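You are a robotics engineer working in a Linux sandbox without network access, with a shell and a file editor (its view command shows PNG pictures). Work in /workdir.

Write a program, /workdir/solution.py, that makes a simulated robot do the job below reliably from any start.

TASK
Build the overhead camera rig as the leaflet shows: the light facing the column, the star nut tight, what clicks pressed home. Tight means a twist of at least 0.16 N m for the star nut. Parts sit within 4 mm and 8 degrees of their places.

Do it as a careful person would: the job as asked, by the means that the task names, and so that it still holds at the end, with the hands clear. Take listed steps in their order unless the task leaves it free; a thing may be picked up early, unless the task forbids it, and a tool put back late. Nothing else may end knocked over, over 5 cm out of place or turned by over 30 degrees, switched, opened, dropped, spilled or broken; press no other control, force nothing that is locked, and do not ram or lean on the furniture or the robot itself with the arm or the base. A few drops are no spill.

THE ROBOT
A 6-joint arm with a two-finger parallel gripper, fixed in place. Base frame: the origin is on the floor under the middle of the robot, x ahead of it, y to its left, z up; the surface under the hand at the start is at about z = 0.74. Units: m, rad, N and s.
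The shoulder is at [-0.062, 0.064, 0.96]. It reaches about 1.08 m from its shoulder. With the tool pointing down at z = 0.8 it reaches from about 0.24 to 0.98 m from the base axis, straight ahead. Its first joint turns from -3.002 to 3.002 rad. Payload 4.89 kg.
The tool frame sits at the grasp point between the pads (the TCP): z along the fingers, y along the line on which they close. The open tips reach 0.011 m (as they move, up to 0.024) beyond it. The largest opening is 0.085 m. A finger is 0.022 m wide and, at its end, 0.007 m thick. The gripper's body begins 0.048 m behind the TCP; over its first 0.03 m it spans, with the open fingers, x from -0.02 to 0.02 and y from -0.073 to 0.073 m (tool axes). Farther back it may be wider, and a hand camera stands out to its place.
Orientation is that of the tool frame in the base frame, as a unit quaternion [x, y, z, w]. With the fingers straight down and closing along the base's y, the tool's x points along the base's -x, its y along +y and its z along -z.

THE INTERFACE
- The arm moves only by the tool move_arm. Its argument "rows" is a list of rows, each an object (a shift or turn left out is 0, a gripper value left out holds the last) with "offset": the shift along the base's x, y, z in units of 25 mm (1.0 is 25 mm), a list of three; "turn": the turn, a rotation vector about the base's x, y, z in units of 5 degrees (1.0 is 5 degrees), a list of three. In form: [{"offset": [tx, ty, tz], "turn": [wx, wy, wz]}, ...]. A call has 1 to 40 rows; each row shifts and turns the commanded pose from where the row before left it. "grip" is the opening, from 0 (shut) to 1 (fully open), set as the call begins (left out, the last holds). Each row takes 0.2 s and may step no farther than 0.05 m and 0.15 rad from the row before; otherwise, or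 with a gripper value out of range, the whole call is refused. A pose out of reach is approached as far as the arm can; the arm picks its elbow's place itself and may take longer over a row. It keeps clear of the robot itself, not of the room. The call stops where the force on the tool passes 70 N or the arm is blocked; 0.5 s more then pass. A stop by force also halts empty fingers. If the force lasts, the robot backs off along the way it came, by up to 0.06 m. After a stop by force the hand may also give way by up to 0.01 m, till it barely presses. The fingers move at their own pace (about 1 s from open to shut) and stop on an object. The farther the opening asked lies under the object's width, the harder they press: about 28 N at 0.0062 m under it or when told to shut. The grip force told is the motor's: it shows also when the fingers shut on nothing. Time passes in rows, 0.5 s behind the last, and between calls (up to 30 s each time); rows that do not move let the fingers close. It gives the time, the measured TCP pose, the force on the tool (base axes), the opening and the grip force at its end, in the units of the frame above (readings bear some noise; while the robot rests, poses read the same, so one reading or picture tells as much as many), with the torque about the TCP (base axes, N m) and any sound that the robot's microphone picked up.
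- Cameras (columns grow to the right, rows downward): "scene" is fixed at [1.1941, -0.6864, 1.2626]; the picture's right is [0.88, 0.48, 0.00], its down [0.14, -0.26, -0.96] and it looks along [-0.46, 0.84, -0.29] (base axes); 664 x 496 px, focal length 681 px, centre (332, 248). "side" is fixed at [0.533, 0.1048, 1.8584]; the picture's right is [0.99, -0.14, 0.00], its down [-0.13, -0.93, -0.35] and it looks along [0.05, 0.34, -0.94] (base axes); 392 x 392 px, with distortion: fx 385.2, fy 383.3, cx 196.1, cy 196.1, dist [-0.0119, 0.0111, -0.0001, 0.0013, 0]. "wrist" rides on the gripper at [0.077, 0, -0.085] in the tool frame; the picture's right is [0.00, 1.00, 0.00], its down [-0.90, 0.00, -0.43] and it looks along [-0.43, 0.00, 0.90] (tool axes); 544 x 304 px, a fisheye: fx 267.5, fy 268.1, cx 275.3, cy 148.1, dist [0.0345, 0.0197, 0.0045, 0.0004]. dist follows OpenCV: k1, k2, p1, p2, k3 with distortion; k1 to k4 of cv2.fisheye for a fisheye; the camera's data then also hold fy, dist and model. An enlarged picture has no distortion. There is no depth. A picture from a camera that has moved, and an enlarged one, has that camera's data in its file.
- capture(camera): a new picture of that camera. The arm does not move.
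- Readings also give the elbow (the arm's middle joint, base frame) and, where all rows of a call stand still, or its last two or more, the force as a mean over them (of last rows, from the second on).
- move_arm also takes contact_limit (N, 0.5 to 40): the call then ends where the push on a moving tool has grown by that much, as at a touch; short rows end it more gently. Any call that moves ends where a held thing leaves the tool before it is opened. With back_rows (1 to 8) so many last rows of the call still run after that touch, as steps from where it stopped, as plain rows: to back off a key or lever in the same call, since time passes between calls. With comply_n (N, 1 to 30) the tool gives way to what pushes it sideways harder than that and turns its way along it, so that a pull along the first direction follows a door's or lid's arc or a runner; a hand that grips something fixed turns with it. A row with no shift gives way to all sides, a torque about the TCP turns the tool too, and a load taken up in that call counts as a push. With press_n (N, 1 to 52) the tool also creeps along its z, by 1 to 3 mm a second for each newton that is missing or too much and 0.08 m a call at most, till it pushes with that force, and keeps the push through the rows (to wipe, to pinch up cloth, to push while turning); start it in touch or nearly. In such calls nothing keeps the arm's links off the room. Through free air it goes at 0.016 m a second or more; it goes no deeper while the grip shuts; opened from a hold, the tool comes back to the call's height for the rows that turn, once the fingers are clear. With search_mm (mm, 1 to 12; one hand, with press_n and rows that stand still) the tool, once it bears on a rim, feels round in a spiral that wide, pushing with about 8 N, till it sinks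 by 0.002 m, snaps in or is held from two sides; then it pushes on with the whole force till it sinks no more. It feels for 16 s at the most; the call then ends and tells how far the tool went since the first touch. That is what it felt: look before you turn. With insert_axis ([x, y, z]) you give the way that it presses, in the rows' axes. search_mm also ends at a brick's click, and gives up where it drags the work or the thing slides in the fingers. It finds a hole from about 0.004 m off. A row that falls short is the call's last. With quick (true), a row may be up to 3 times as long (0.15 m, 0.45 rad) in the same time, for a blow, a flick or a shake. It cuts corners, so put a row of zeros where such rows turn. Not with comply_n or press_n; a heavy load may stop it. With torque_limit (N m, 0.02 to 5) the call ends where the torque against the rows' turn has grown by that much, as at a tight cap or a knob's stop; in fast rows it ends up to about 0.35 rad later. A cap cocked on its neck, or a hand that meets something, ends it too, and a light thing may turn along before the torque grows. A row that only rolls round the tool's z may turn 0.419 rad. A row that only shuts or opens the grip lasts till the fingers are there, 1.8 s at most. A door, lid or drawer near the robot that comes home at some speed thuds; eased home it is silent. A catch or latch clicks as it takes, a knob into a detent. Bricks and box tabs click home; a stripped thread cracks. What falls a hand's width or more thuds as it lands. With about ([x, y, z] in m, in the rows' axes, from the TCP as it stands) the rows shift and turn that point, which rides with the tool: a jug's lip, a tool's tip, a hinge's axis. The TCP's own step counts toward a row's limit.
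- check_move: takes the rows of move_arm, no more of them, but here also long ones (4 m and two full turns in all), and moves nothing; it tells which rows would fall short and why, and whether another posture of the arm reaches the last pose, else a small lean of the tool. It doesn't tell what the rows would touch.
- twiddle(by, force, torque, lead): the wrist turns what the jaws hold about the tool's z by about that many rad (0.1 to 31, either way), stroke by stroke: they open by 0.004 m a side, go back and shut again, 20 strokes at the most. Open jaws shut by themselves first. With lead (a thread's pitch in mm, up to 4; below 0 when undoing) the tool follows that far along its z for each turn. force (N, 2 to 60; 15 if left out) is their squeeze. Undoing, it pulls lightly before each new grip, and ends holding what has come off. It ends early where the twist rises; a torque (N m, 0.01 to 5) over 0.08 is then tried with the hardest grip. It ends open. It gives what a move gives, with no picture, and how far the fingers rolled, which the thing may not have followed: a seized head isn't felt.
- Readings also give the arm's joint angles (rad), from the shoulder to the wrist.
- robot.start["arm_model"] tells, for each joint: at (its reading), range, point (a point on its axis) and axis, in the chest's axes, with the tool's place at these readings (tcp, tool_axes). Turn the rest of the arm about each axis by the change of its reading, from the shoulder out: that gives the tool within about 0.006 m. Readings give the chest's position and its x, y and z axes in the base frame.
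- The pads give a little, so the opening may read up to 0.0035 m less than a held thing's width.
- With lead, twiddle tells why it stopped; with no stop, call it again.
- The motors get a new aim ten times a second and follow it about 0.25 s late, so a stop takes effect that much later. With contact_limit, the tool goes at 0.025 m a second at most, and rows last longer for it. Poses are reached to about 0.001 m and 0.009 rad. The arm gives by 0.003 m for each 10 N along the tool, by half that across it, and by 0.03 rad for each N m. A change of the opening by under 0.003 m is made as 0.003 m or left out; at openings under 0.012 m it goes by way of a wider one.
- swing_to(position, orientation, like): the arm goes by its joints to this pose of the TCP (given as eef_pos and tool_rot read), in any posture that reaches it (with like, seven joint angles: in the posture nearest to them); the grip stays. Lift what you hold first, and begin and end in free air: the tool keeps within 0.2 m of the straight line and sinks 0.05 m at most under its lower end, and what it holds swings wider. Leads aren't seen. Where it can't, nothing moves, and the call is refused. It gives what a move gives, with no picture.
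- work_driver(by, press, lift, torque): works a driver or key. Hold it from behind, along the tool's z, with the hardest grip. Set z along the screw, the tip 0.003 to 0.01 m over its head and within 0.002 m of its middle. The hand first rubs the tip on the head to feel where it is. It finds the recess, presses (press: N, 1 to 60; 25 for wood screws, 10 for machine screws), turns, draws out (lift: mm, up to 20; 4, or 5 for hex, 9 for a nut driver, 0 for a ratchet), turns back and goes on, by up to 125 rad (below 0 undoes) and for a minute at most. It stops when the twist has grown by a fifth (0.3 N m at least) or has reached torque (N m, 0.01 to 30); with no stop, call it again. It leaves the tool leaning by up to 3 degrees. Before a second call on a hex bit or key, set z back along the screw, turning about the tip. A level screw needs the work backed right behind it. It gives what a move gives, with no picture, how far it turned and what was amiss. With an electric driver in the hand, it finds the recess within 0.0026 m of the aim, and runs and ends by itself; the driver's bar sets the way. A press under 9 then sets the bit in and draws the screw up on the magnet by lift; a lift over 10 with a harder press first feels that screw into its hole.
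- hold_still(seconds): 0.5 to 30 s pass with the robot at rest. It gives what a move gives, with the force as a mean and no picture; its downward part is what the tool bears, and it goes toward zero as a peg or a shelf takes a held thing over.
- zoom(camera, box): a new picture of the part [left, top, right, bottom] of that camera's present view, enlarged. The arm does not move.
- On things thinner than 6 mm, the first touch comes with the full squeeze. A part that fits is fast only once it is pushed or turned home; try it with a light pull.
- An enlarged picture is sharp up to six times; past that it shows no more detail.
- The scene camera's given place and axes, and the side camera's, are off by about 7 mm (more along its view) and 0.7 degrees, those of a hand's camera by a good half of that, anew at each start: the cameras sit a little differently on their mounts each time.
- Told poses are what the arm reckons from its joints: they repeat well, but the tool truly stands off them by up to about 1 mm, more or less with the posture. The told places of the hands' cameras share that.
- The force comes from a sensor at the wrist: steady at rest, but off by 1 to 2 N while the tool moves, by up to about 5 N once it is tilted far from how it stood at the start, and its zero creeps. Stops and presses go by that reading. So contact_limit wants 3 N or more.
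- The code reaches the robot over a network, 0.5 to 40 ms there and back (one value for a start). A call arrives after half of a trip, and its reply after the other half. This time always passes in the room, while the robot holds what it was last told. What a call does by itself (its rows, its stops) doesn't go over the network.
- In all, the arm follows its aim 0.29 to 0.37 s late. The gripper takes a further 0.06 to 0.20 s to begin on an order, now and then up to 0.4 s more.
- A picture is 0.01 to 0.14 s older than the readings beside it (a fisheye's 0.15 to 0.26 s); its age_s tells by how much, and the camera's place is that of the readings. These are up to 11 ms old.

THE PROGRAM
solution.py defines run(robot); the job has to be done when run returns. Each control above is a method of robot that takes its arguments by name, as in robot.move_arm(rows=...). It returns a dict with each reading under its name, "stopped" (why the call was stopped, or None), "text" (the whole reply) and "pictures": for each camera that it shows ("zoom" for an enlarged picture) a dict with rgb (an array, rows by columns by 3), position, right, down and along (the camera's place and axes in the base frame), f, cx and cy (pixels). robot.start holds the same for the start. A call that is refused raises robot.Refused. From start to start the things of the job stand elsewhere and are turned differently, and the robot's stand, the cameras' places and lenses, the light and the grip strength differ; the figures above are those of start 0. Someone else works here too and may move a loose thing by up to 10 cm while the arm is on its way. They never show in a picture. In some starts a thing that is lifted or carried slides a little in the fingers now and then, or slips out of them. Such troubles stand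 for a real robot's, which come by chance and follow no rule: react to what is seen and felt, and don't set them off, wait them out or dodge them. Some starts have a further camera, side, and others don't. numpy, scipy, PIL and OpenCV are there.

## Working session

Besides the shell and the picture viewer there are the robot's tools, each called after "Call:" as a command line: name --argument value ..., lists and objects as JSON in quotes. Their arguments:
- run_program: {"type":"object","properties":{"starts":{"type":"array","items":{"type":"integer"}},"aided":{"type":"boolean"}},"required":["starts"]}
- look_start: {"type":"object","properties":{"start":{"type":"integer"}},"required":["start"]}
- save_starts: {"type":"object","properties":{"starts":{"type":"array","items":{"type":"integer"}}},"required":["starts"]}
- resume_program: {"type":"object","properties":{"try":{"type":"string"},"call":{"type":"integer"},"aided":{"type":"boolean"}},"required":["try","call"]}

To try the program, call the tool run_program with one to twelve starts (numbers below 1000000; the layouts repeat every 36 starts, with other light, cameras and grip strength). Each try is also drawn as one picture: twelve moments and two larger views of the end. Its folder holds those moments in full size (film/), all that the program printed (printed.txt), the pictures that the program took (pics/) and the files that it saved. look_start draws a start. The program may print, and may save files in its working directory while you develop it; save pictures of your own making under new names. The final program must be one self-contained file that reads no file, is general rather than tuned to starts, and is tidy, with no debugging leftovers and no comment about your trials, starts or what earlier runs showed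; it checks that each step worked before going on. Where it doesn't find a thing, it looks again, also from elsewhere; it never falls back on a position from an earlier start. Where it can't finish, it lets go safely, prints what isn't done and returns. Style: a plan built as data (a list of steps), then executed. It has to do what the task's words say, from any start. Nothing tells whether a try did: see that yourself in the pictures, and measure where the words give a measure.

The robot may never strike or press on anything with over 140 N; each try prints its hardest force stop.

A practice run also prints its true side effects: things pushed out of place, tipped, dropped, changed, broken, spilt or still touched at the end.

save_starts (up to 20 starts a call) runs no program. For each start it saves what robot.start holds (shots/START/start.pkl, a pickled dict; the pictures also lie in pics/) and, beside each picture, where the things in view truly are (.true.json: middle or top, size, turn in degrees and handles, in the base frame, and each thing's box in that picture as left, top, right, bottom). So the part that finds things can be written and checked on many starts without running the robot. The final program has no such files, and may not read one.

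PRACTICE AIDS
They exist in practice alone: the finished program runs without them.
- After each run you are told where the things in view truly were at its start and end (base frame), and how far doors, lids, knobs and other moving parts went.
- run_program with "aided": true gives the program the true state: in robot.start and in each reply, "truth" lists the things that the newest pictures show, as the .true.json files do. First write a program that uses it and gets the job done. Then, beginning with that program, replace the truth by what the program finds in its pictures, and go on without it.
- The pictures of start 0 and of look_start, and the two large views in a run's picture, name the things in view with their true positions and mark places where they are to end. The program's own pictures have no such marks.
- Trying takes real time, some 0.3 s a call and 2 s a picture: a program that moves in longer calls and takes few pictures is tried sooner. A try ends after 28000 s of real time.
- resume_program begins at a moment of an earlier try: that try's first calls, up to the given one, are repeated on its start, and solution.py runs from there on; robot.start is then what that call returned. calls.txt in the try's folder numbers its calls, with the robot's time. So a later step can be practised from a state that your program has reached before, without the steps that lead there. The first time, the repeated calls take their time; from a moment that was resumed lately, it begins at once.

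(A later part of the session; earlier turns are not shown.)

```bash
cd /workdir; cat dev/f_motion.py dev/g_bench.py
```

```text
# ---------------------------------------------------------------- moving

class Setback(Exception):
    """Something did not work as planned; the step may be tried again."""


Load = namedtuple('Load', 'part grip width')  # a part in the fingers, its pose in the tool frame, the opening that holds it


def finger_gap(tools, opening, world):
    balls = finger_balls(opening)
    return (world.distance(carry(tools, balls[:, :3]), 0.05) - balls[:, 3]).min(axis=-1)


class Hand:
    """The robot's latest readings and its moves."""

    def __init__(self, robot):
        self.robot, self.arm, self.rng = robot, Arm(robot.start), np.random.default_rng(1)
        self.load, self.clicks, self.pops, self.barred = None, 0, 0, []
        self.note(robot.start)
        self.eye, self.idle = Eye(robot.start['pictures']['wrist'], self.tool), self.wrench

    def note(self, reply):
        self.tool = pose(Rotation.from_quat(reply['tool_rot']).as_matrix(), reply['eef_pos'])
        self.q, self.width = np.delete(reply['joint angles'], 2), reply['width']
        self.wrench = np.array([reply.get('mean force', reply['wrist_force']), reply['ft_torque']])
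        self.squeeze, self.stopped = reply['gripper_force'], reply.get('stopped')
        self.listen(reply)

    def listen(self, reply):
        """Counts the joints heard letting go (pops), and those heard going home less these (clicks)."""
        heard = ' '.join(re.findall(r'heard: (.*)', reply.get('text', '')))
        self.pops += heard.count('pop')
        self.clicks += heard.count('snap') + heard.count('click') - heard.count('pop')

    @property
    def pull(self):
        return (self.idle - self.wrench)[0, 2]

    @property
    def twist(self):
        return (self.idle - self.wrench)[1] @ self.tool[:3, 2]

    def holds_load(self):
        return self.squeeze > (1 if self.load.part.squashed else 2) and self.width > self.load.width / 2

    def require_load(self):
        if not self.holds_load():
            raise Setback(f'the {self.load.part.name} has left the fingers')

    def call(self, control, **arguments):
        reply = getattr(self.robot, control)(**arguments)
        self.note(reply)
        if 'mean force' in reply and self.squeeze < 1:
            self.idle = self.wrench

    def rest(self, seconds=0.5):
        self.call('hold_still', seconds=seconds)

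    def grip(self, opening):
        self.call('move_arm', rows=[{}], grip=float(np.clip(opening / FULL_OPENING, 0, 1)))

    def cradle(self, opening):
        """Shuts the fingers to an opening on something soft and lets them come to rest; False if they do not."""
        self.grip(opening)
        readings = [(self.width, self.squeeze)]
        for _ in range(5):
            self.rest()
            readings.append((self.width, self.squeeze))
            if len(readings) > 2 and (np.ptp(readings[-3:], axis=0) < (1.2 * MM, 2)).all():
                return True
        return False

    def follow(self, tools, **options):
        """Takes the tool through these poses, one row each."""
        shifts, turns = steps_between(np.concatenate([self.tool[None], tools]))
        self.call('move_arm', rows=[{'offset': (shift / 0.025).tolist(), 'turn': (np.degrees(turn) / 5).tolist()}
                                    for shift, turn in zip(shifts, turns)], **options)

    def slide(self, goal, speed=0.1, **options):
        """Takes the tool straight to a pose."""
        shift, turn = goal[:3, 3] - self.tool[:3, 3], rotvec(goal[:3, :3] @ self.tool[:3, :3].T)
        count = int(np.clip(np.ceil(max(np.linalg.norm(shift) / (0.2 * speed), np.linalg.norm(turn) / 0.08)), 1, 40))
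        shares = np.arange(1, count + 1) / count
        self.follow(pose(spin(turn, shares) @ self.tool[:3, :3], self.tool[:3, 3] + shares[:, None] * shift), **options)

    def withdraw(self, distance):
        self.slide(shifted(self.tool, -distance * self.tool[:3, 2]), 0.06)

    def spread(self, world):
        """Opens the fingers as far as there is room."""
        openings = np.linspace(self.width, FULL_OPENING, 6)
        gaps = np.array([finger_gap(self.tool, opening, world) for opening in openings])
        self.grip(openings[np.minimum.accumulate(gaps) >= min(gaps[0], 3 * MM)][-1])

    def roll(self, angle, pace=0.13, advance=0, **options):
        """Turns the tool about its own axis, by `pace` a row, while it advances along it."""
        shares = np.linspace(0, 1, int(np.clip(np.ceil(abs(angle) / pace), 1, 40)) + 1)[1:]
        self.follow(self.tool @ pose(spin(Z, shares * angle), np.outer(shares, advance * Z)), **options)

    def bear(self, way, force, rows=4, **options):
        self.call('move_arm', rows=[{}] * rows, press_n=float(force), insert_axis=way.tolist(), **options)

    def push(self, way, most, enough):
        """Presses along a way, harder and harder, until that is enough or the tool slides on; then eases off."""
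        for force in np.append(np.arange(6, most - 1, 4), most):
            before = self.tool[:3, 3]
            self.bear(way, force)
            if enough() or (force > 16 and (self.tool[:3, 3] - before) @ way > 4 * MM):
                break
        self.bear(way, 1, rows=8)

    def relax(self):
        """Gives way until what the fingers hold no longer pushes the tool sideways."""
        for _ in range(6):
            sideways = (self.wrench - self.idle)[0] * (1, 1, 0)
            if np.linalg.norm(sideways) < 1.5:
                break
            self.follow(np.array([shifted(self.tool, 0.2 * MM * sideways)] * 4))

    def tug(self, limit):
        """Pulls upward with up to this force: True if what the fingers hold stays, False if it comes along."""
        self.relax()
        start, pops = self.tool[2, 3], self.pops
        for _ in range(24):
            self.follow(np.array([shifted(self.tool, MM * Z)] * 4))
            if self.pops > pops or self.tool[2, 3] - start > 3 * MM:
                break
            if self.pull > limit:
                self.bear(-Z, 1, rows=8)
                return self.pops == pops
        return False

    def settle_at(self, goal):
        """Brings the tool to a nearby pose, closely."""
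        for _ in range(2):
            distance, angle = apart(self.tool, goal)
            if distance > 0.5 * MM or angle > 0.006:
                self.slide(goal, 0.04)

    def gap(self, q, world):
        """The least free distance of arm, fingers and load in each posture."""
        tools = self.arm.tool(q)
        gap = np.minimum(self.arm.gap(q, world), finger_gap(tools, self.width, world))
        if self.load:
            hull = carry(tools @ self.load.grip, self.load.part.hull)
            gap = np.minimum(gap, np.minimum(world.distance(hull, 0.05), self.arm.forearm_gap(q, hull)).min(axis=-1))
        return gap

    def roomy(self, q, world):
        """Which postures leave room to open and shut the fingers."""
        gaps = [finger_gap(self.arm.tool(q), opening, world) for opening in (0, FULL_OPENING / 2)]
        return np.min([self.gap(q, world) - 0.008, *gaps], axis=0) > 0.01

    def effort(self, q):
        return np.abs(q - self.q) @ (1, 1, 1, 0.6, 0.6, 0.35)

    def path_cost(self, path, world, table):
        """The cost of a way through these postures; infinite if it comes too near anything."""
        legs = [np.linspace(a, b, 3 + int(np.abs(b - a) @ (40, 40, 30, 20, 15, 8))) for a, b in zip(path, path[1:])]
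        q = np.concatenate(legs)
        for barred in self.barred:
            off = np.abs(q - barred).max(axis=1)
            if off.min() < min(0.12, 0.9 * off[0]):
                return np.inf
        track, gap = self.arm.tool(q)[:, :3, 3], self.gap(q, world)
        travel = np.r_[0, np.cumsum(np.linalg.norm(np.diff(track, axis=0), axis=1))]
        needed = np.minimum(gap[0] + 0.15 * travel, gap[-1] + 0.15 * (travel[-1] - travel)) - 3 * MM
        if (gap < np.minimum(needed, 0.02)).any():
            return np.inf
        overhang = np.maximum(-0.28 - carry(inv(table), track)[:, 1], 0).max() if self.load else 0
        return np.abs(np.diff(path, axis=0)).max(axis=1).sum() + 0.7 * len(legs) + 3 * travel[-1] + 20 * overhang

    def detour(self, goal, table, shares, wildness):
        """Random postures at these shares of the way to the goal, drawn up and away from the wall."""
        low, high = np.array([(0, -0.08, 0), (0, 0.02, 0.1)]) + wildness * np.array([(-0.2, -0.25, 0), (0.2, 0, 0.25)])
        aside = self.rng.uniform(low, high) + 0.3 * wildness * self.rng.uniform(low, high, (len(shares), 3))
        q = self.q + np.outer(shares, goal - self.q)
        q[:, 3:] += self.rng.normal(size=(len(q), 3)) * 0.6 * wildness * self.rng.random()
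        line = self.tool[:3, 3] + np.outer(shares, self.arm.tool(goal)[:3, 3] - self.tool[:3, 3])
        return self.arm.joints(pose(self.arm.tool(q)[:, :3, :3], line + aside @ table[:3, :3].T))

    def route(self, goal, world, table):
        """Postures that lead to the goal through free air, or None."""
        best, found = (self.path_cost([self.q, goal], world, table), [goal]), 0
        if best[0] < np.inf and not self.load:
            return best[1]
        for attempt in range(600):
            shares = [(0.5,), (0,), (1,), (0, 1), (0.15, 0.85), (0, 0.5, 1)][attempt % 6]
            vias = self.detour(goal, table, shares, min(attempt / 200, 1) * self.rng.random() ** 0.5)
            if (self.arm.slack(vias) < 0).any() or self.gap(vias, world).min() < 0.01:
                continue
            cost = self.path_cost([self.q, *vias, goal], world, table)
            best, found = min(best, (cost, [*vias, goal]), key=lambda option: option[0]), found + (cost < np.inf)
            if found >= 6 or (found and attempt > 60):
                break
        return best[1] if best[0] < np.inf else None

    def way_out(self, q, world):
        """A posture with more room, a short straight way from q; None if q has room or there is none."""
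        T, gap = self.arm.tool(q), self.gap(q, world)
        if gap > 0.012:
            return None
        lengths, ways = np.linspace(0.005, 0.06, 12), np.r_[sphere_points(120)[:70], [Z, -T[:3, 2]]]
        options = self.arm.joints(pose(T[:3, :3], T[:3, 3] + ways[:, None] * lengths[:, None]))
        usable = (self.arm.slack(options) > 0) & (np.abs(options - q).max(axis=-1) < 0.6)
        gaps = np.where(usable, self.gap(np.where(usable[..., None], options, q), world), -1)
        worth = np.where(np.minimum.accumulate(gaps, axis=1) > gap - 0.5 * MM, np.minimum(gaps, 0.02) - 0.08 * lengths, -1)
        return options.reshape(-1, 6)[worth.argmax()] if worth.max() > gap else None

    def travel(self, goal, world, table):
        """Goes to a posture through free air, feeling its way out of and into tight places; False if there is no way."""
        exit, entry = self.way_out(self.q, world), self.way_out(goal, world)
        if exit is not None:
            self.feel_to(self.arm.tool(exit))
        for _ in range(6):
            path = self.route(goal if entry is None else entry, world, table)
            if path is None:
                break
            if all(self.swing(q) for q in path):
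                if entry is not None:
                    self.feel_to(self.arm.tool(goal))
                return True
        return False

    def feel_to(self, goal, limit=8):
        """Slides to a pose; on meeting something, backs off a little."""
        start = self.tool
        self.slide(goal, 0.025, contact_limit=limit)
        if self.stopped:
            reason = self.stopped
            self.slide(shifted(self.tool, 0.5 * (start - self.tool)[:3, 3]), 0.04)
            raise Setback(f'the hand was stopped: {reason}')

    def swing(self, q):
        """Goes to a posture with all joints moving evenly; False if the arm will not go that way."""
        way = self.arm.tool(np.linspace(self.q, q, 21))
        shifts, turns = steps_between(way)
        count = int(np.ceil(20 * max(np.linalg.norm(shifts, axis=1).max() / 0.04, np.linalg.norm(turns, axis=1).max() / 0.12)))
        for leg in np.array_split(np.linspace(self.q, q, count + 3)[1:], 1 + count // 36):
            paces = np.cumsum([0.3, 0.7] + [1] * (len(leg) - 2) + [0.7, 0.3])
            self.follow(self.arm.tool(self.q + np.outer(paces / paces[-1], leg[-1] - self.q)))
            if self.load:
                self.require_load()
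            if self.stopped or np.abs(self.q - leg[-1]).max() > 0.1:
                self.barred.append(self.q + 0.12 * unit(q - self.q))
                if re.search('force|blocked', self.stopped or ''):
                    raise Setback(f'the arm was stopped on its way: {self.stopped}')
                return False
        return True

    def postures(self, tools):
        """The tool poses that can be used: their indices and their joint angles."""
        q = self.arm.joints(tools)
        usable = np.flatnonzero(self.arm.slack(q) > 0)
        return usable, q[usable]

    def snap(self, points):
        """An enlarged picture of these points from where the hand is."""
        lens = self.eye.lens
        spots = pixels(lens, carry(inv(nudged(self.tool @ self.eye.mount, self.eye.error)), points))
        size = np.array(lens['rgb'].shape[1::-1])
        low, high = np.clip([spots.min(axis=0), spots.max(axis=0)], 0, size)
        half = np.clip((high - low).max() / 2 + 8, 55, size[1] / 2)
        middle = np.clip((low + high) / 2, half, size - half)
        reply = self.robot.zoom(camera='wrist', box=[int(v) for v in np.r_[middle - half, middle + half]])
        self.listen(reply)
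        return View(reply['pictures']['zoom'], self.eye, self.width)

    def look(self, points, distance, world, table, hiders, elevations=(35, 50, 65, 80), unlike=()):
        """Goes where the camera sees these points, from a side unlike the given views', and takes a picture."""
        target = points.mean(axis=0)
        up, around = np.radians(np.meshgrid(elevations, np.arange(0, 360, 20))).reshape(2, -1)
        sides = np.c_[np.cos(up) * np.cos(around), np.cos(up) * np.sin(around), np.sin(up)]
        eyes = np.concatenate([target + sides * distance * far for far in (1, 1.35, 1.9)])
        hiders = hiders.between(target, 0.1 + np.ptp(points, axis=0).max(), eyes)
        cost = np.array([8 * hiders.hide(points, eye).mean() for eye in eyes]) + np.add.outer([0, 1, 3], 1.5 * (up > max(1.3, up.min() + 0.6))).ravel()
        for view in unlike:
            cost += 6 * ramp(angle_between(eyes - target, view.camera[:3, 3] - target), 0.3 + 0.09 / distance, 0.2)
        aims = (spin(Z, np.radians(np.arange(0, 360, 20)))[:, None] @ spin(X, np.array([-0.15, 0.1]))).reshape(-1, 3, 3)
        cameras = pose(frame(target - eyes, X + 0.01 * Y)[:, None] @ aims, eyes[:, None]).reshape(-1, 4, 4)
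        which, q = self.postures(cameras @ inv(self.eye.mount))
        seen = carry(inv(cameras[which]), points)
        right, down = np.abs(seen[..., 0]) / seen[..., 2], seen[..., 1] / seen[..., 2]
        lost = (np.abs(down) > 0.55) | (right > 0.6) | ((down > 0.14) & (right > self.width * 3.5 - 0.03))
        cost = cost[which // len(aims)] + 8 * lost.mean(axis=1) + self.effort(q) + 2 * ramp(self.arm.slack(q), 0.15, 0)
        order, tries = np.argsort(cost), 0
        for chunk in np.array_split(order, 1 + len(order) // 150):
            for k in chunk[self.roomy(q[chunk], world)][:3] if len(chunk) else ():
                if self.travel(q[k], world, table):
                    self.rest()
                    return self.snap(points)
                tries += 1
            if tries > 5:
                break
        return None

# ---------------------------------------------------------------- what is where

class Bench:
    """The table's frame and the latest pose of every part."""

    def __init__(self, table, base):
        self.table, self.base, self.poses, self.rig = table, base, {}, [STAND]
        self.last_seen = {}  # of parts that have been lost sight of; the hand keeps clear of these places

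    def seat(self, step):
        """The pose at which the step's part belongs."""
        return self.poses[step.onto] @ pose(None, np.array(step.at) * MM)

    def at_seat(self, part, T=None):
        """Whether the part, as noted or at pose T, is in its seat or on top of it."""
        step, T = STEP_FOR[part], self.poses.get(part) if T is None else T
        if T is None or not (step.onto in self.rig or self.at_seat(step.onto)):
            return False
        x, y, z = part.middle(inv(self.seat(step)) @ T) - part.centre
        return np.hypot(x, y) < 0.025 and -0.02 < z < step.depth * MM + 0.02

    def foreseen(self, step):
        """The bench as it will be when the step is due."""
        later = copy(self)
        later.poses, later.rig = dict(self.poses), list(self.rig)
        for earlier in PLAN[:PLAN.index(step)]:
            if earlier.part not in later.rig:
                later.poses[earlier.part] = later.seat(earlier)
                later.rig.append(earlier.part)
        return later

    def room(self, margin=0):
        """Table tops; then wall, leaflet with its ledge, the neighbours' things and the pedestal, with a margin."""
        tops = (Solids.box((-2, -0.32, -0.06), (2, 0.1, 0)) + Solids.box((-2, -0.9, -0.06), (-0.485, 0, 0))
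                + Solids.box((0.485, -0.9, -0.06), (2, 0, 0)))
        around = (Solids.box((-2, 0.027, -1), (2, 1, 2)) + Solids.box((-0.24, -0.026, 0.147), (0.24, 0.1, 0.17))
                  + Solids.box((-0.235, -0.002, -0.16), (0.235, 0.05, 0.17)).at(shifted(turned(X, -6), (0, 0, 0.31)))
                  + Solids.box((-2, -0.9, 0), (-0.65, 0.1, 0.3)) + Solids.box((0.63, -0.9, 0), (2, 0.1, 0.3)))
        return (tops + around.grown(margin)).at(self.table) + Solids.box(self.base - (0.2, 0.2, 1), self.base + (0.14, 0.2, -0.14))

    def things(self, without=(), margin=0):
        """The parts as solids; the loose ones with a margin."""
        return sum((part.solids.at(T).grown(margin * (part in LOOSE and part not in self.rig))
                    for part, T in self.poses.items() if part not in without), Solids())

    def obstacles(self, *without):
        lost = (part.solids.at(T) for part, T in self.last_seen.items())
        return sum(lost, self.room(4 * MM) + self.things(without, 1.5 * MM))

    def hiders(self, *without):
        return self.room() + sum((part.core.at(T) for part, T in self.poses.items() if part not in without), Solids())

    def floor(self, points):
        """The points set down on whatever bears the parts: table, boards or stand."""
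        bearers, points = self.things(without=LOOSE), points * (1, 1, 0) + TABLE_HEIGHT * Z
        heights = [height * (bearers.distance(points + (height - MM) * Z) < 0) for height in (8 * MM, 18 * MM)]
        return points + np.maximum(*heights)[..., None] * Z

    def feet(self, step=0.007, near=None, within=np.inf):
        """Points where something may rest."""
        points = carry(self.table, grid(np.arange(-0.62, 0.62, step), np.arange(-0.36, 0.02, step), [0]))
        return self.floor(points if near is None else points[np.linalg.norm((points - near)[:, :2], axis=1) < within])

    def resting_places(self, part, near, keep_out):
        """For each way in which the part can lie: two level places, well apart, with the most room around them."""
        spots = grid(np.arange(-0.42, 0.43, 0.015), np.arange(-0.25, -0.07, 0.012), [0])
        feet, world = self.floor(carry(self.table, spots)), self.obstacles(part) + keep_out
        others = np.concatenate([carry(T, other.hull[::3]) for other, T in self.poses.items() if other is not part]) - feet[:, None]
        room = np.linalg.norm(others[..., :2], axis=-1) + 2 * np.maximum(0.025 - others[..., 2], 0) + (others[..., 2] < 3 * MM)
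        merit = np.minimum(room.min(axis=1), np.minimum(0.02 - 0.7 * spots[:, 1], 0.12)) - 0.05 * np.linalg.norm(feet - near, axis=1)
        for rest in part.rests:
            for degrees in range(0, 360 // part.turns if abs(rest[2, 2]) > 0.99 else 360, 45):
                T = part.laid(self.table[:3, :3] @ spin(Z, np.radians(degrees)) @ rest, np.zeros(3))
                hull = carry(T, part.hull[::4])
                support = self.floor(feet[:, None] + hull * min(1 + 8 * MM / part.radius, 0.09 / part.radius))
                clear = world.distance(feet[:, None] + hull + 8 * MM * Z, 0.01).min(axis=1) > 7 * MM
                inside = spots[:, 1] + (hull @ self.table[:3, 1]).min() > -0.275
                worth = np.where(clear & inside & (np.ptp(support[..., 2], axis=1) < MM), merit, -1)
                for _ in range(2):
                    if worth.max() > -1:
                        yield shifted(T, feet[worth.argmax()])
                        worth[np.linalg.norm(feet - feet[worth.argmax()], axis=1) < 0.12] = -1

    def likelihood(self, part, fit):
        """A fit's quality, lessened if the part would hover, sink into something or share room with another."""
        if self.at_seat(part, fit.pose):
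            return fit.quality
        hull = carry(fit.pose, part.hull)
        gap = self.hiders(part).distance(hull).min()
        shared = (self.things(without=[part, *BOARDS]).distance(hull) < 2 * MM).mean()
        usual = any(abs(fit.pose[2, :3] @ rest[2]) > 0.9 for rest in part.rests[:1])
        return fit.quality * (1 - 0.4 * ramp(abs(gap), 3 * MM, 8 * MM)) * ramp(shared, 0.6, 0.25) * (1 if usual else 0.85)

    def identify(self, parts, views, feet, rng, wrong=()):
        """Finds these parts in the views, the surest first, but not at poses known to be wrong."""
        self.last_seen.update({part: self.poses.pop(part) for part in parts if part in self.poses})
        fits = [(part, fit) for part in parts for fit in search(part, views, feet, rng, self.hiders())]
        fits += [(step.part, refine(step.part, self.seat(step), views, self.hiders(), tie=leeway(2, 3)))
                 for step in PLAN if step.part in parts and step.onto in self.poses]
        fits = [(part, fit) for part, fit in fits
                if not any(part is other and part.differ(fit.pose, T)[0] < 0.012 for other, T in wrong)]
        while fits:
            scores = [self.likelihood(part, fit) for part, fit in fits]
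            if max(scores) < 0.25:
                break
            found, fit = fits[np.argmax(scores)]
            self.poses[found] = found.righted(fit.pose)
            self.last_seen.pop(found, None)
            fits = [(part, fit) for part, fit in fits if part is not found]

    def built_on(self, base):
        """A part of the rig and all that it bears."""
        members = [base]
        for step in PLAN:
            if step.onto in members and step.part in self.poses and (step.part in self.rig or self.at_seat(step.part)):
                members.append(step.part)
        return members

    def move(self, base, T):
        """Notes a new pose of a part of the rig; what is built on it goes with it."""
        change = T @ np.linalg.inv(self.poses[base])
        self.poses.update({member: change @ self.poses[member] for member in self.built_on(base)})


# ---------------------------------------------------------------- grasps

SIDE_GAP, LIFT = 3 * MM, 0.025
Holds = namedtuple('Holds', 'poses widths backs costs firm')  # poses: of the tool in the part's frame; backs: lengths of approach
Reach = namedtuple('Reach', 'costs poses')  # for each hold: its cost at some place, and the best of its equals


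def run_up(part, holds, widths):
    """How far the tool has to draw back from each hold for its fingers to be clear of the part."""
    points = carry(inv(holds), part.hull)
    nearest = np.where(np.abs(points[..., 0]) < 0.03, points[..., 2], 1).min(axis=-1)
    return np.clip(tip_reach(widths) - nearest + 0.016, 0.035, 0.09)


@cache
def holds_of(part):
    """The ways to hold a part, its symmetry left out."""
    groups = []
    for rank, (middle, axis, width) in enumerate([*part.holds, *part.spares]):
        width, around = width * MM, 360 // part.turns if axis is Z else 360 if part.turns == 1 else 181
        lean, sign, depth = grid(np.radians(np.arange(0, around, 15)), [1, -1], np.array([2, 6, 10, 15]) * MM).T
        z, y = spin(axis, lean) @ (-X if axis is Z else -Z), sign[:, None] * axis
        holds = pose(np.stack([np.cross(y, z), y, z], axis=-1), np.multiply(middle, MM) + z * (depth - tip_reach(width))[:, None])
        body = (part.solids.distance(carry(holds, HAND_BALLS[:, :3])) - HAND_BALLS[:, 3]).min(axis=1)
        shut, wide = (finger_gap(holds, opening, part.solids) for opening in (width + 2 * MM, width + 4 * SIDE_GAP))
        free = (body > 5 * MM) & (shut > 0) & (wide > 1.5 * MM)
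        firm = np.full(len(holds), rank < len(part.holds))
        costs = np.where(firm, 0.3 * rank, 2) + ((depth - 15 * MM) / (10 * MM)) ** 2
        groups.append([column[free] for column in (holds, np.full(len(holds), width), run_up(part, holds, width), costs, firm)])
    return Holds(*map(np.concatenate, zip(*groups)))


def access(hand, tools, width, back, rise, world, least=0.5 * MM):
    """The cost of each tool pose at which to take or leave something, with room to draw back open and to rise shut."""
    costs, which = np.full(len(tools), np.inf), np.flatnonzero(tools[:, 2, 2] < 0.1)
    usable, q = hand.postures(tools[which])
    which, opening, backward = which[usable], width + 2 * SIDE_GAP, -tools[:, :3, 2] * np.reshape(back, (-1, 1))
    gap, slack = np.ones(len(q)), np.ones(len(q))
    for share, lift, fingers in ((0, 0, opening), (0, 0, width), (1, 0, opening), (0.4, 0, opening), (0, rise, width)):
        if not len(q):
            return costs
        there = shifted(tools[which], share * backward[which] + lift * Z)
        posture = hand.arm.joints(there)
        slack = np.where(np.abs(posture - q).max(axis=1) < 0.8, np.minimum(slack, hand.arm.slack(posture)), -1)
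        body = hand.arm.gap(np.where(slack[:, None] > 0, posture, q), world)
        gap = np.minimum(gap, np.minimum(finger_gap(there, fingers, world), body / 2))
        keep = (gap > least) & (slack > 0)
        which, q, gap, slack = which[keep], q[keep], gap[keep], slack[keep]
    lean = angle_between(tools[which, :3, 2], -Z)
    costs[which] = 2.5 * ramp(gap, 6 * MM, 0) ** 2 + 2 * ramp(slack, 0.25, 0) + 0.6 * lean ** 2 + 0.05 * hand.effort(q)
    return costs


def reach(hand, part, T, rise, world):
    """How well each of the part's holds can be used on the part at pose T."""
    holds = holds_of(part)
    equals = part.symmetries[None] @ holds.poses[:, None]
    costs = np.full(equals.shape[:2], np.inf)
    for width in np.unique(holds.widths):
        group = holds.widths == width
        tools, backs = T @ equals[group].reshape(-1, 4, 4), np.repeat(holds.backs[group], part.turns)
        costs[group] = access(hand, tools, width, backs, rise, world).reshape(-1, part.turns)
    best = np.arange(len(costs)), costs.argmin(axis=1)
    return Reach(costs[best] + holds.costs / 2, equals[best])


def fingertips_on(spot, leans):
    """Tool poses, leaning by these degrees, in which the lowest edge of the shut finger tips lies on a spot."""
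    heading, lean, roll = np.radians(grid(np.arange(0, 360, 30), leans, np.arange(0, 360, 90))).T
    rot = spin(Z, heading) @ spin(Y, np.pi - lean) @ spin(Z, roll)
    edge = unit(-rot[:, 2] * (1, 1, 0)) * (10 * MM, 6 * MM, 0) + tip_reach(0) * Z
    return pose(rot, spot - np.einsum('nij,nj->ni', rot, edge))
```

```bash
cd /workdir; cat dev/i_eyes.py; cat dev/ln.sh; dev/ln.sh runs/036_start19 10 100
```

```text
# ---------------------------------------------------------------- looking at the work

GOOD_FIT, STEADY = 0.42, np.r_[COARSE, FINE[-3:]]


class Scout:
    """Finds and measures things with the hand camera, and keeps the bench's notes up to date."""

    def __init__(self, hand, bench):
        self.hand, self.bench, self.rng = hand, bench, hand.rng
        self.overview, self.wrong = [], []

    def caution(self, height, margin):
        """The room, with everything on the table up to this height taken as filled."""
        return self.bench.room(margin) + Solids.box((-0.6, -0.35, 0), (0.6, 0, height)).at(self.bench.table)

    def survey(self, world):
        """Overlapping views of the whole table, from other sides than the last time."""
        hand, table, views = self.hand, self.bench.table, []
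        for x in np.linspace(-0.48, 0.48, 7) * (-1 if (inv(table) @ hand.tool)[0, 3] > 0 else 1):
            patch = carry(table, grid(x + np.linspace(-0.15, 0.15, 4), np.linspace(-0.33, 0.015, 5), [0.01]))
            view = hand.look(patch, 0.37, world, table, self.bench.hiders(*LOOSE), (62, 72, 82), views[-1:] + self.overview)
            views += [view] if view else []
        if not views:
            raise Setback('there is no way to see the table')
        self.overview = views
        return views

    def explore(self):
        """Finds the table, the stand, the hand camera's error and every part."""
        hand, bench = self.hand, self.bench
        hand.grip(FULL_OPENING)
        views = self.survey(self.caution(0.13, 0.025))
        hand.eye.cast = colour_cast([view.rgb for view in views])
        rough = find_table([view.picture for view in views], hand.arm.base).pose
        bench.table = refine(TABLE, rough, views, blurs=np.r_[10, 8, 6, 4, 3, 2] * MM, tie=FLAT).pose
        fits = search(STAND, views, bench.feet(0.008, bench.table[:3, 3], 0.5), self.rng, count=3)
        if not fits:
            raise Setback('the stand is not to be seen')
        stand, close = fits[0], []
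        points = carry(stand.pose, grid(np.linspace(-0.11, 0.11, 4), np.linspace(-0.06, 0.06, 3), [0.03]))
        for _ in range(8):
            view = hand.look(points, 0.24, self.caution(0.13, 0.01), bench.table, bench.room(), (45, 60, 80), close)
            close += [view] if view else []
            if len(close) >= 5:
                stand = calibrate(stand.pose, close, self.rng)
                if stand.quality > 0.62:
                    break
        if len(close) < 5 or stand.quality < 0.55:
            hand.eye.error = np.zeros(6)
            raise Setback('the views of the stand do not agree')
        bench.table = levelled(refine(TABLE, bench.table, views, blurs=np.r_[6, 4, 3, 2] * MM, tie=FLAT).pose)
        bench.poses[STAND] = stand.pose
        for board in BOARDS:
            fits = search(board, views, bench.feet(0.012), self.rng, bench.hiders(), count=4)
            if fits:
                bench.poses[board] = refine(board, levelled(fits[0].pose), views, bench.hiders(), tie=FLAT).pose
        bench.identify(LOOSE, views, bench.feet(), self.rng)

    def stand_back(self):
        """Takes the hand well above the table's front edge."""
        hand, table, world = self.hand, self.bench.table, self.bench.obstacles()
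        spots = carry(table, grid(np.linspace(-0.4, 0.4, 9), [-0.3], [0.36]))
        _, q = hand.postures(pose(spin(Z, np.arange(8) * np.pi / 4)[:, None] @ INVERTED, spots).reshape(-1, 4, 4))
        q = q[hand.gap(q, world) > 0.03]
        if not any(hand.travel(goal, world, table) for goal in q[np.argsort(hand.effort(q))][:12:2]):
            raise Setback('there is no free way back')

    def look_around(self):
        """Finds the stand and all loose parts anew."""
        bench = self.bench
        self.stand_back()
        self.hand.grip(FULL_OPENING)
        height = max(0.13, *(carry(bench.poses[part], part.hull)[:, 2].max() - TABLE_HEIGHT for part in bench.rig))
        views = self.survey(self.caution(height, 4 * MM))
        hiders = bench.room()
        noted = refine(STAND, bench.poses[STAND], views, hiders, tie=FLAT)
        feet = bench.feet(0.008, bench.poses[STAND][:3, 3], 0.15) * (1, 1, 0) + TABLE_HEIGHT * Z
        found = max([noted] + search(STAND, views, feet, self.rng, hiders, count=3), key=lambda fit: fit.quality)
        bench.move(STAND, noted.pose if noted.quality > 0.9 * found.quality else levelled(found.pose))
        bench.identify([part for part in LOOSE if part not in bench.built_on(STAND)], views, bench.feet(), self.rng, self.wrong)

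    def inspect(self, part, points=None, count=2, unlike=(), through=None):
        """Close views of a part, or of some points in its frame, from different sides."""
        bench, views = self.bench, []
        if not self.hand.load and self.hand.width < FULL_OPENING - 3 * MM:
            self.hand.spread(bench.obstacles())
        points = carry(bench.poses[part], part.hull[::3] if points is None else points)
        distance = max(0.17, 1.1 * np.ptp(points, axis=0).max())
        for _ in range(count):
            view = self.hand.look(points, distance, bench.obstacles(), bench.table, bench.hiders(part, through), unlike=[*unlike, *views])
            views += [view] if view else []
        if not views:
            raise Setback(f'there is no way to see the {part.name}')
        return views

    def best_fit(self, part, views):
        """The part's pose near where it was noted, in whichever way it rests."""
        bench = self.bench
        guess, hiders = bench.poses[part], bench.hiders(part)
        fits = [refine(part, guess, views, hiders)] + sift(part, scattered(part, guess, self.rng, 10, 25), views, self.rng, hiders, 2)
        fits += search(part, views, bench.feet(0.005, part.middle(guess), 0.04), self.rng, hiders, count=4)
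        fit = max(fits, key=lambda fit: bench.likelihood(part, fit))
        return refine(part, part.righted(fit.pose), views, hiders, FINE)

    def locate(self, part):
        """Measures a loose part closely, and looks around again if it is not as noted; returns the views."""
        bench = self.bench
        for attempt in range(5):
            if part in bench.poses:
                views = self.inspect(part)
                fit = self.best_fit(part, views)
                if 0.6 * GOOD_FIT < fit.quality < GOOD_FIT:
                    bench.poses[part] = fit.pose
                    views = self.inspect(part, unlike=views)
                    fit = self.best_fit(part, views)
                if fit.quality > GOOD_FIT - 0.03 * attempt:
                    bench.poses[part] = fit.pose
                    return views + self.orient_light(views) if part is LIGHT else views
                bench.last_seen[part] = bench.poses.pop(part)
                self.wrong = self.wrong[-2:] + [(part, bench.last_seen[part])]
            self.look_around()
        self.wrong = []
        raise Setback(f'the {part.name} is not to be found')

    def orient_light(self, views):
        """Notes which of the light's faces has the dots; returns the further views that this took."""
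        bench, more = self.bench, []
        for _ in range(4):
            vote = light_vote(bench.poses[LIGHT], views + more, bench.hiders(LIGHT))
            if abs(vote) > 0.2:
                bench.poses[LIGHT] = bench.poses[LIGHT] @ turned(Z, 180 * (vote < 0))
                return more
            more += self.inspect(LIGHT, count=1, unlike=views + more)
        raise Setback('neither face of the light is to be seen')

    def measure_stand(self):
        """Measures the stand and moves the notes of the whole rig with it."""
        bench = self.bench
        for _ in range(3):
            views = self.inspect(STAND, grid(np.linspace(-0.11, 0.11, 4), np.linspace(-0.07, 0.07, 3), [0.02]))
            hiders, guess = bench.hiders(STAND), bench.poses[STAND]
            fits = sift(STAND, scattered(STAND, guess, self.rng, (20, 20, 0), (0, 0, 10)), views, self.rng, hiders, 2)
            fit = max((refine(STAND, levelled(T), views, hiders, tie=FLAT) for T in [guess] + [fit.pose for fit in fits]),
                      key=lambda fit: fit.quality)
            if fit.quality > 0.5:
                return bench.move(STAND, fit.pose)
            self.look_around()
        raise Setback('the stand is not to be found')

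    def follow_up(self, base, views):
        """Measures a part of the rig anew, if the views show enough of it; False if they don't show it as expected."""
        bench, hiders = self.bench, self.bench.hiders(base)
        if base in (CAMERA, MICROPHONE):
            tie = leeway(0.7, (0.4, 0.4, 4)) if self.follow_up(BOOM, views) else leeway((3, 3, 0.7), (1, 1, 4))
            fit = refine(base, base.aligned(bench.seat(STEP_FOR[base]), bench.poses[base]), views, bench.hiders(base), STEADY, tie)
        else:
            guess, tie = bench.poses[base], FLAT if base is STAND else leeway((4, 4, 0.7), (1, 1, 3))
            others = scattered(base, guess, self.rng, 6, (1.5, 1.5, 2), count=1500)
            others = others[distinct(base, others, likeness(base, others, views, 1.5 * MM), 3, 3 * MM)]
            fits = [refine(base, levelled(T) if base is STAND else T, views, hiders, STEADY, tie) for T in [guess, *others]]
            fit = max([fits[0]] + [fit for fit in fits[1:] if fit.quality > 1.15 * fits[0].quality], key=lambda fit: fit.quality)
        if fit.quality < GOOD_FIT - 0.08 or fit.shown < 80:
            return False
        bench.move(base, fit.pose)
        return True

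    def surroundings(self, step, within):
        """Points of the rig near a step's seat, in the frame of the part that takes it."""
        bench, seat = self.bench, (np.array(step.at) + step.depth * Z) * MM
        points = step.onto.hull
        if step.onto in (CAMERA, MICROPHONE):
            points = np.r_[points, carry(inv(bench.poses[step.onto]) @ bench.poses[BOOM], BOOM.hull)]
        return points[np.linalg.norm(points - seat, axis=1) < within]

    def measure_seat(self, step):
        """Measures the place that takes the step's part; False if the part that offers it is not to be seen there."""
        views = self.inspect(step.onto, self.surroundings(step, 0.09))
        if self.follow_up(step.onto, views):
            return True
        self.measure_stand()
        return self.follow_up(step.onto, self.inspect(step.onto, self.surroundings(step, 0.12), 3, views))

    def check_load(self, points=()):
        """Measures how the part sits in the fingers; returns the view, which also shows the given points."""
        hand, (part, grip, _) = self.hand, self.hand.load
        hand.rest()
        hand.require_load()
        if part.squashed:
            part, grip = part.squashed, part.aligned(grip, turned(Z, 89))
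        guess, hiders, blurs = hand.tool @ grip, self.bench.hiders(), STEADY[2:]
        near = carry(guess, part.hull[np.linalg.norm(carry(grip, part.hull), axis=1) < 0.09])
        view = hand.snap(np.concatenate([near, np.reshape(points, (-1, 3))]))
        tie = leeway((3, 0.5, 3), (0.7, 4, 0.7), grip[:3, :3].T)
        fit = refine(part, guess, [view], hiders, blurs, tie)
        slips = scattered(part, guess, self.rng, (10, 0, 10), (0, 25, 0), hand.tool[:3, :3])
        slips = slips[distinct(part, slips, likeness(part, slips, [view], 1.5 * MM), 5, 3 * MM)]
        for other in (refine(part, T, [view], hiders, blurs, tie) for T in slips):
            if other.quality > 1.15 * fit.quality + 0.03 and other.shown > 0.5 * fit.shown:
                fit = other
        hand.load = hand.load._replace(grip=inv(hand.tool) @ fit.pose)
        return view

    def misfit(self, step, T):
        """How a pose of the step's part lies to its seat: offset across, height, tilt, turn."""
        seat = self.bench.seat(step)
        relative = inv(seat) @ step.part.aligned(T, seat)
        turn = 0 if step.twist else abs(np.arctan2(relative[1, 0], relative[0, 0]))
        return np.hypot(*relative[:2, 3]), relative[2, 3], angle_between(relative[:3, 2], Z), turn

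    def view_seat(self, step):
        """Views of the step's part in its seat and of what bears it."""
        seated = step.part.hull[::3] + np.array(step.at) * MM
        return self.inspect(step.onto, np.r_[seated, self.surroundings(step, 0.06)[::2]], through=step.part)

    def sits(self, step, views, proven=False):
        """Whether the views show the step's part in its seat; notes its pose. For a proven part only a clear misfit counts."""
        bench, part = self.bench, step.part
        doubt = 1 if self.follow_up(step.onto, views) else 2.5
        seat, hiders = bench.seat(step), bench.hiders(part)
        starts = [seat @ turned(Z, degrees) for degrees in ((0, 20, 40) if step.twist else (0,))]
        tie = leeway((1.5 * doubt, 1.5 * doubt, 1.5), (2, 2, 4) if part is BOOM else (1, 1, 6))
        home = max((refine(part, T, views, hiders, STEADY, tie) for T in starts), key=lambda fit: fit.quality)
        astray = sift(part, scattered(part, seat, self.rng, 8, 12), views, self.rng, hiders, 2)
        fit = max([home] + [fit._replace(quality=fit.quality / 1.2) for fit in astray], key=lambda fit: fit.quality)
        T = part.righted(fit.pose) if step.twist else part.aligned(part.righted(fit.pose), seat)
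        bench.poses[part] = T @ turned(Z, 180) if part is LIGHT and light_vote(T, views, hiders) < -0.2 else T
        across, height, tilt, turn = self.misfit(step, bench.poses[part])
        error = max(np.hypot(across / doubt, height) / (3.3 * MM), max(tilt, turn) / np.radians(6.5), 0.3 / max(fit.quality, 0.01))
        return error < (1.6 if proven else 1)
#!/bin/bash
# ln.sh run_dir from_line to_line
sed -n "$2,$3p" $1/log.txt | sed 's/|* *hardest press.*//' | grep -v "'rows': 1, 'grip'\|> measure_seat\|measure_seat True\|> sits" | grep -v "\(swing_to\|hold_still\|move_arm {'rows': [0-9]*\(, 'contact_limit': \(8\|15\|6\)\)\?}\).* w [0-9.]* [0-9.]* *$" | sed "s/move_arm //; s/  */ /g; s/\[ /[/g; s/ \]/]/g; s/'//g; s/rows: //; s/stopped in row \([0-9]*\): the \(force\|torque\).*was asked/STOP\1/; s/stopped in row \([0-9]*\): the torque grew by the amount asked/TSTOP\1/; s/contact_limit/cl/; s/\.0* / /g; s/, /,/g; s/ M \[[^]]*\]//" | cut -c1-${W:-200}
 72 fit 5 light [0,1,2,3,4,5,6] q=0.09 n=389 moved [0.34 1.76 -5.89] [-5.87 -1.58 -0.45] at [695.3 396.05 794.59] tilt 6.1
 72 poses {stan: [588,417,762],colu: [337,600,748],came: [757,36,779],ligh: [920,228,752],boom: [202,636,775],batt: [659,117,760],blac: [359,693,807],micr: [884,138,758],star: [472,332,751],silv: [429
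 72 = state 1 call 38
 72 > advance black column #38
 112.3 fit 6 stand [12,13] q=0.48 n=311 moved [-0 0 0.] [-0 0 -0.] at [587.29 416.83 762.73] tilt 0.1
 112.3 follow stand True [-0.31 -0.48 0.68]
 112.3 shift [5.49 -113.95] 3 -> [5.49 -143.95] -11 []
 112.3 > take stand #45
 124.2 fit 7 stand [14] q=0.72 n=177 moved [-0.06 -0.05 0.24] [-0.19 0.08 0.02] at [587.23 416.77 762.97] tilt 0.2
 124.2 fit 8 stand [14] q=0.72 n=177 moved [0 0 0.] [-0.01 0.01 0.] at [587.23 416.78 762.98] tilt 0.3
 135 #53 {25,cl: 35} [513.7 478.2 782.4] F [4 11.3 -0.4] w 0.0415 34.3 
 137.6 > measure_stand #55
 148.1 fit 9 stand [15,16] q=0.14 n=427 moved [1.56 0.83 -0.03] [-0.02 0 0.12] at [573.29 402.8 761.97] tilt 0.0
 148.1 fit 10 stand [15,16] q=0.75 n=409 moved [0.03 -0.08 0.31] [-0.03 -0.05 -0.] at [587.36 416.84 762.31] tilt 0.1
 148.1 fit 11 stand [15,16] q=0.45 n=420 moved [-0.66 0.63 -0.01] [-0.01 -0.01 -0.01] at [570.12 432.46 761.99] tilt 0.0
 148.1 shift [5.5 -113.9] 3 -> [5.5 -143.9] -11 []
 148.1 > take stand #62
 163.7 fit 12 stand [17] q=0.72 n=179 moved [-0.55 -0.34 0.86] [-0.19 0.03 0.04] at [586.8 416.49 763.17] tilt 0.2
 163.7 fit 13 stand [17] q=0.72 n=179 moved [-0.01 0 0.03] [-0.03 -0.01 -0.01] at [586.8 416.5 763.19] tilt 0.3
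 174.4 #71 {25,cl: 35} [513.5 477.9 783.] F [-0.6 9.1 -0.1] w 0.0412 34.5 
 177.1 > measure_stand #73
 187.5 fit 14 stand [18,19] q=0.13 n=437 moved [1.15 0.4 -0.03] [0.01 0.02 -0.32] at [573.13 402.68 761.97] tilt 0.0
 187.5 fit 15 stand [18,19] q=0.75 n=412 moved [0.01 -0.05 0.23] [-0.02 -0.05 -0.] at [587.38 416.86 762.23] tilt 0.1
 187.5 fit 16 stand [18,19] q=0.75 n=412 moved [6.31 -5.84 0.23] [-0.02 -0.05 -0.29] at [587.38 416.86 762.23] tilt 0.1
 187.5 shift [5.5 -113.87] 3 -> [5.5 -143.87] -11 []
 187.5 > take stand #80
 202.1 fit 17 stand [20] q=0.72 n=177 moved [-0.36 -0.31 0.91] [-0.2 0.03 0.05] at [587.02 416.56 763.14] tilt 0.2
 202.1 fit 18 stand [20] q=0.71 n=177 moved [-0 -0.01 0.02] [-0.01 -0 -0.] at [587.02 416.55 763.16] tilt 0.2
 212.9 #88 {25,cl: 35} [513.8 478 782.6] F [2.9 11.2 0.1] w 0.0415 35.1 
 215.8 > measure_stand #90
 226.2 fit 19 stand [21,22] q=0.13 n=437 moved [1.69 1.08 -0.02] [-0.01 0.01 0.08] at [572.9 402.3 761.98] tilt 0.0
 226.2 fit 20 stand [21,22] q=0.75 n=409 moved [0.04 -0.09 0.31] [-0.03 -0.05 0.] at [587.37 416.76 762.31] tilt 0.1
 226.2 fit 21 stand [21,22] q=0.75 n=409 moved [2.44 -2.25 0.31] [-0.03 -0.05 -0.02] at [587.37 416.76 762.31] tilt 0.1
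 226.2 shift [5.56 -113.95] 3 -> [5.56 -143.95] -11 []
 226.2 > take stand #97
 240.1 fit 22 stand [23] q=0.73 n=176 moved [-0.67 -0.46 0.86] [-0.22 0.02 0.03] at [586.69 416.3 763.18] tilt 0.3
 240.1 fit 23 stand [23] q=0.73 n=176 moved [0 0 0.02] [-0.02 0 -0.] at [586.69 416.3 763.19] tilt 0.3
 251 #105 {25,cl: 35} [513.7 477.9 783.1] F [-0.7 11.3 -0.4] w 0.0415 35.1 
 253.8 > measure_stand #107
 264.2 fit 24 stand [24,25] q=0.13 n=435 moved [1.36 0.51 -0.04] [-0 0.01 0.02] at [572.84 402.15 761.96] tilt 0.0
 264.2 fit 25 stand [24,25] q=0.75 n=409 moved [0.01 -0.05 0.24] [-0.03 -0.06 -0.] at [587.21 416.48 762.24] tilt 0.1
 264.2 fit 26 stand [24,25] q=0.43 n=446 moved [-0.3 0.29 -0.13] [-0.02 0.01 0.01] at [559.63 441.62 761.87] tilt 0.0
 264.2 transfer silver column 0.17 w 0.022 z [0.26 0 -0.97] at [-2.28 0 56.5] stop None
 264.2 transfer boom 0.94 w 0.032 z [0 0 -1.] at [0 0 27.15] stop None
 264.2 transfer star nut 0.61 w 0.033 z [0 0 -1.] at [0 0 27.06] stop None
 264.2 transfer counterweight 0.99 w 0.0475 z [0 0 -1.] at [0 0 30.24] stop None
 264.2 transfer camera 0.38 w 0.054 z [0 0 -1.] at [0 0 53.08] stop None
 264.2 transfer battery 1.81 w 0.03 z [0 0 -1.] at [0 0 31.32] stop None
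 264.2 transfer microphone 5.39 w 0.022 z [-0 -1 -0.] at [0 21.8 27.] stop None
 264.2 transfer windscreen 0.26 w 0.036000000000000004 z [0 0 -1.] at [0 0 26.77] stop None
 264.2 transfer light inf w 0.02 z [0 0 -1.] at [0 0 86.87] stop None
 264.2 > free_early light #114
 264.2 > set_aside light #114
 264.2 > locate light #114
 290.3 fit 27 light [26,27] q=0.88 n=377 moved [-0.49 -0.26 0.43] [1.01 -0.65 0.15] at [919.94 227.31 752.27] tilt 83.8
 290.3 fit 28 light [26,27] q=0.84 n=377 moved [-0.18 -0.16 0.15] [-0.01 0.09 0.01] at [919.76 227.15 752.42] tilt 83.8
 290.3 light vote 0.78
 290.3 transfer light 25.08 w 0.056 z [-0.87 0 -0.5] at [15.31 0 73.84] stop (array([360.05,-135.95,18.]),array([1.,0.,0.]))
 290.3 > take light #123
 305.2 fit 29 light [26,27,28] q=0.86 n=522 moved [0.53 -0.32 0.52] [0.15 0.11 0.12] at [920.29 226.83 752.93] tilt 83.9
```

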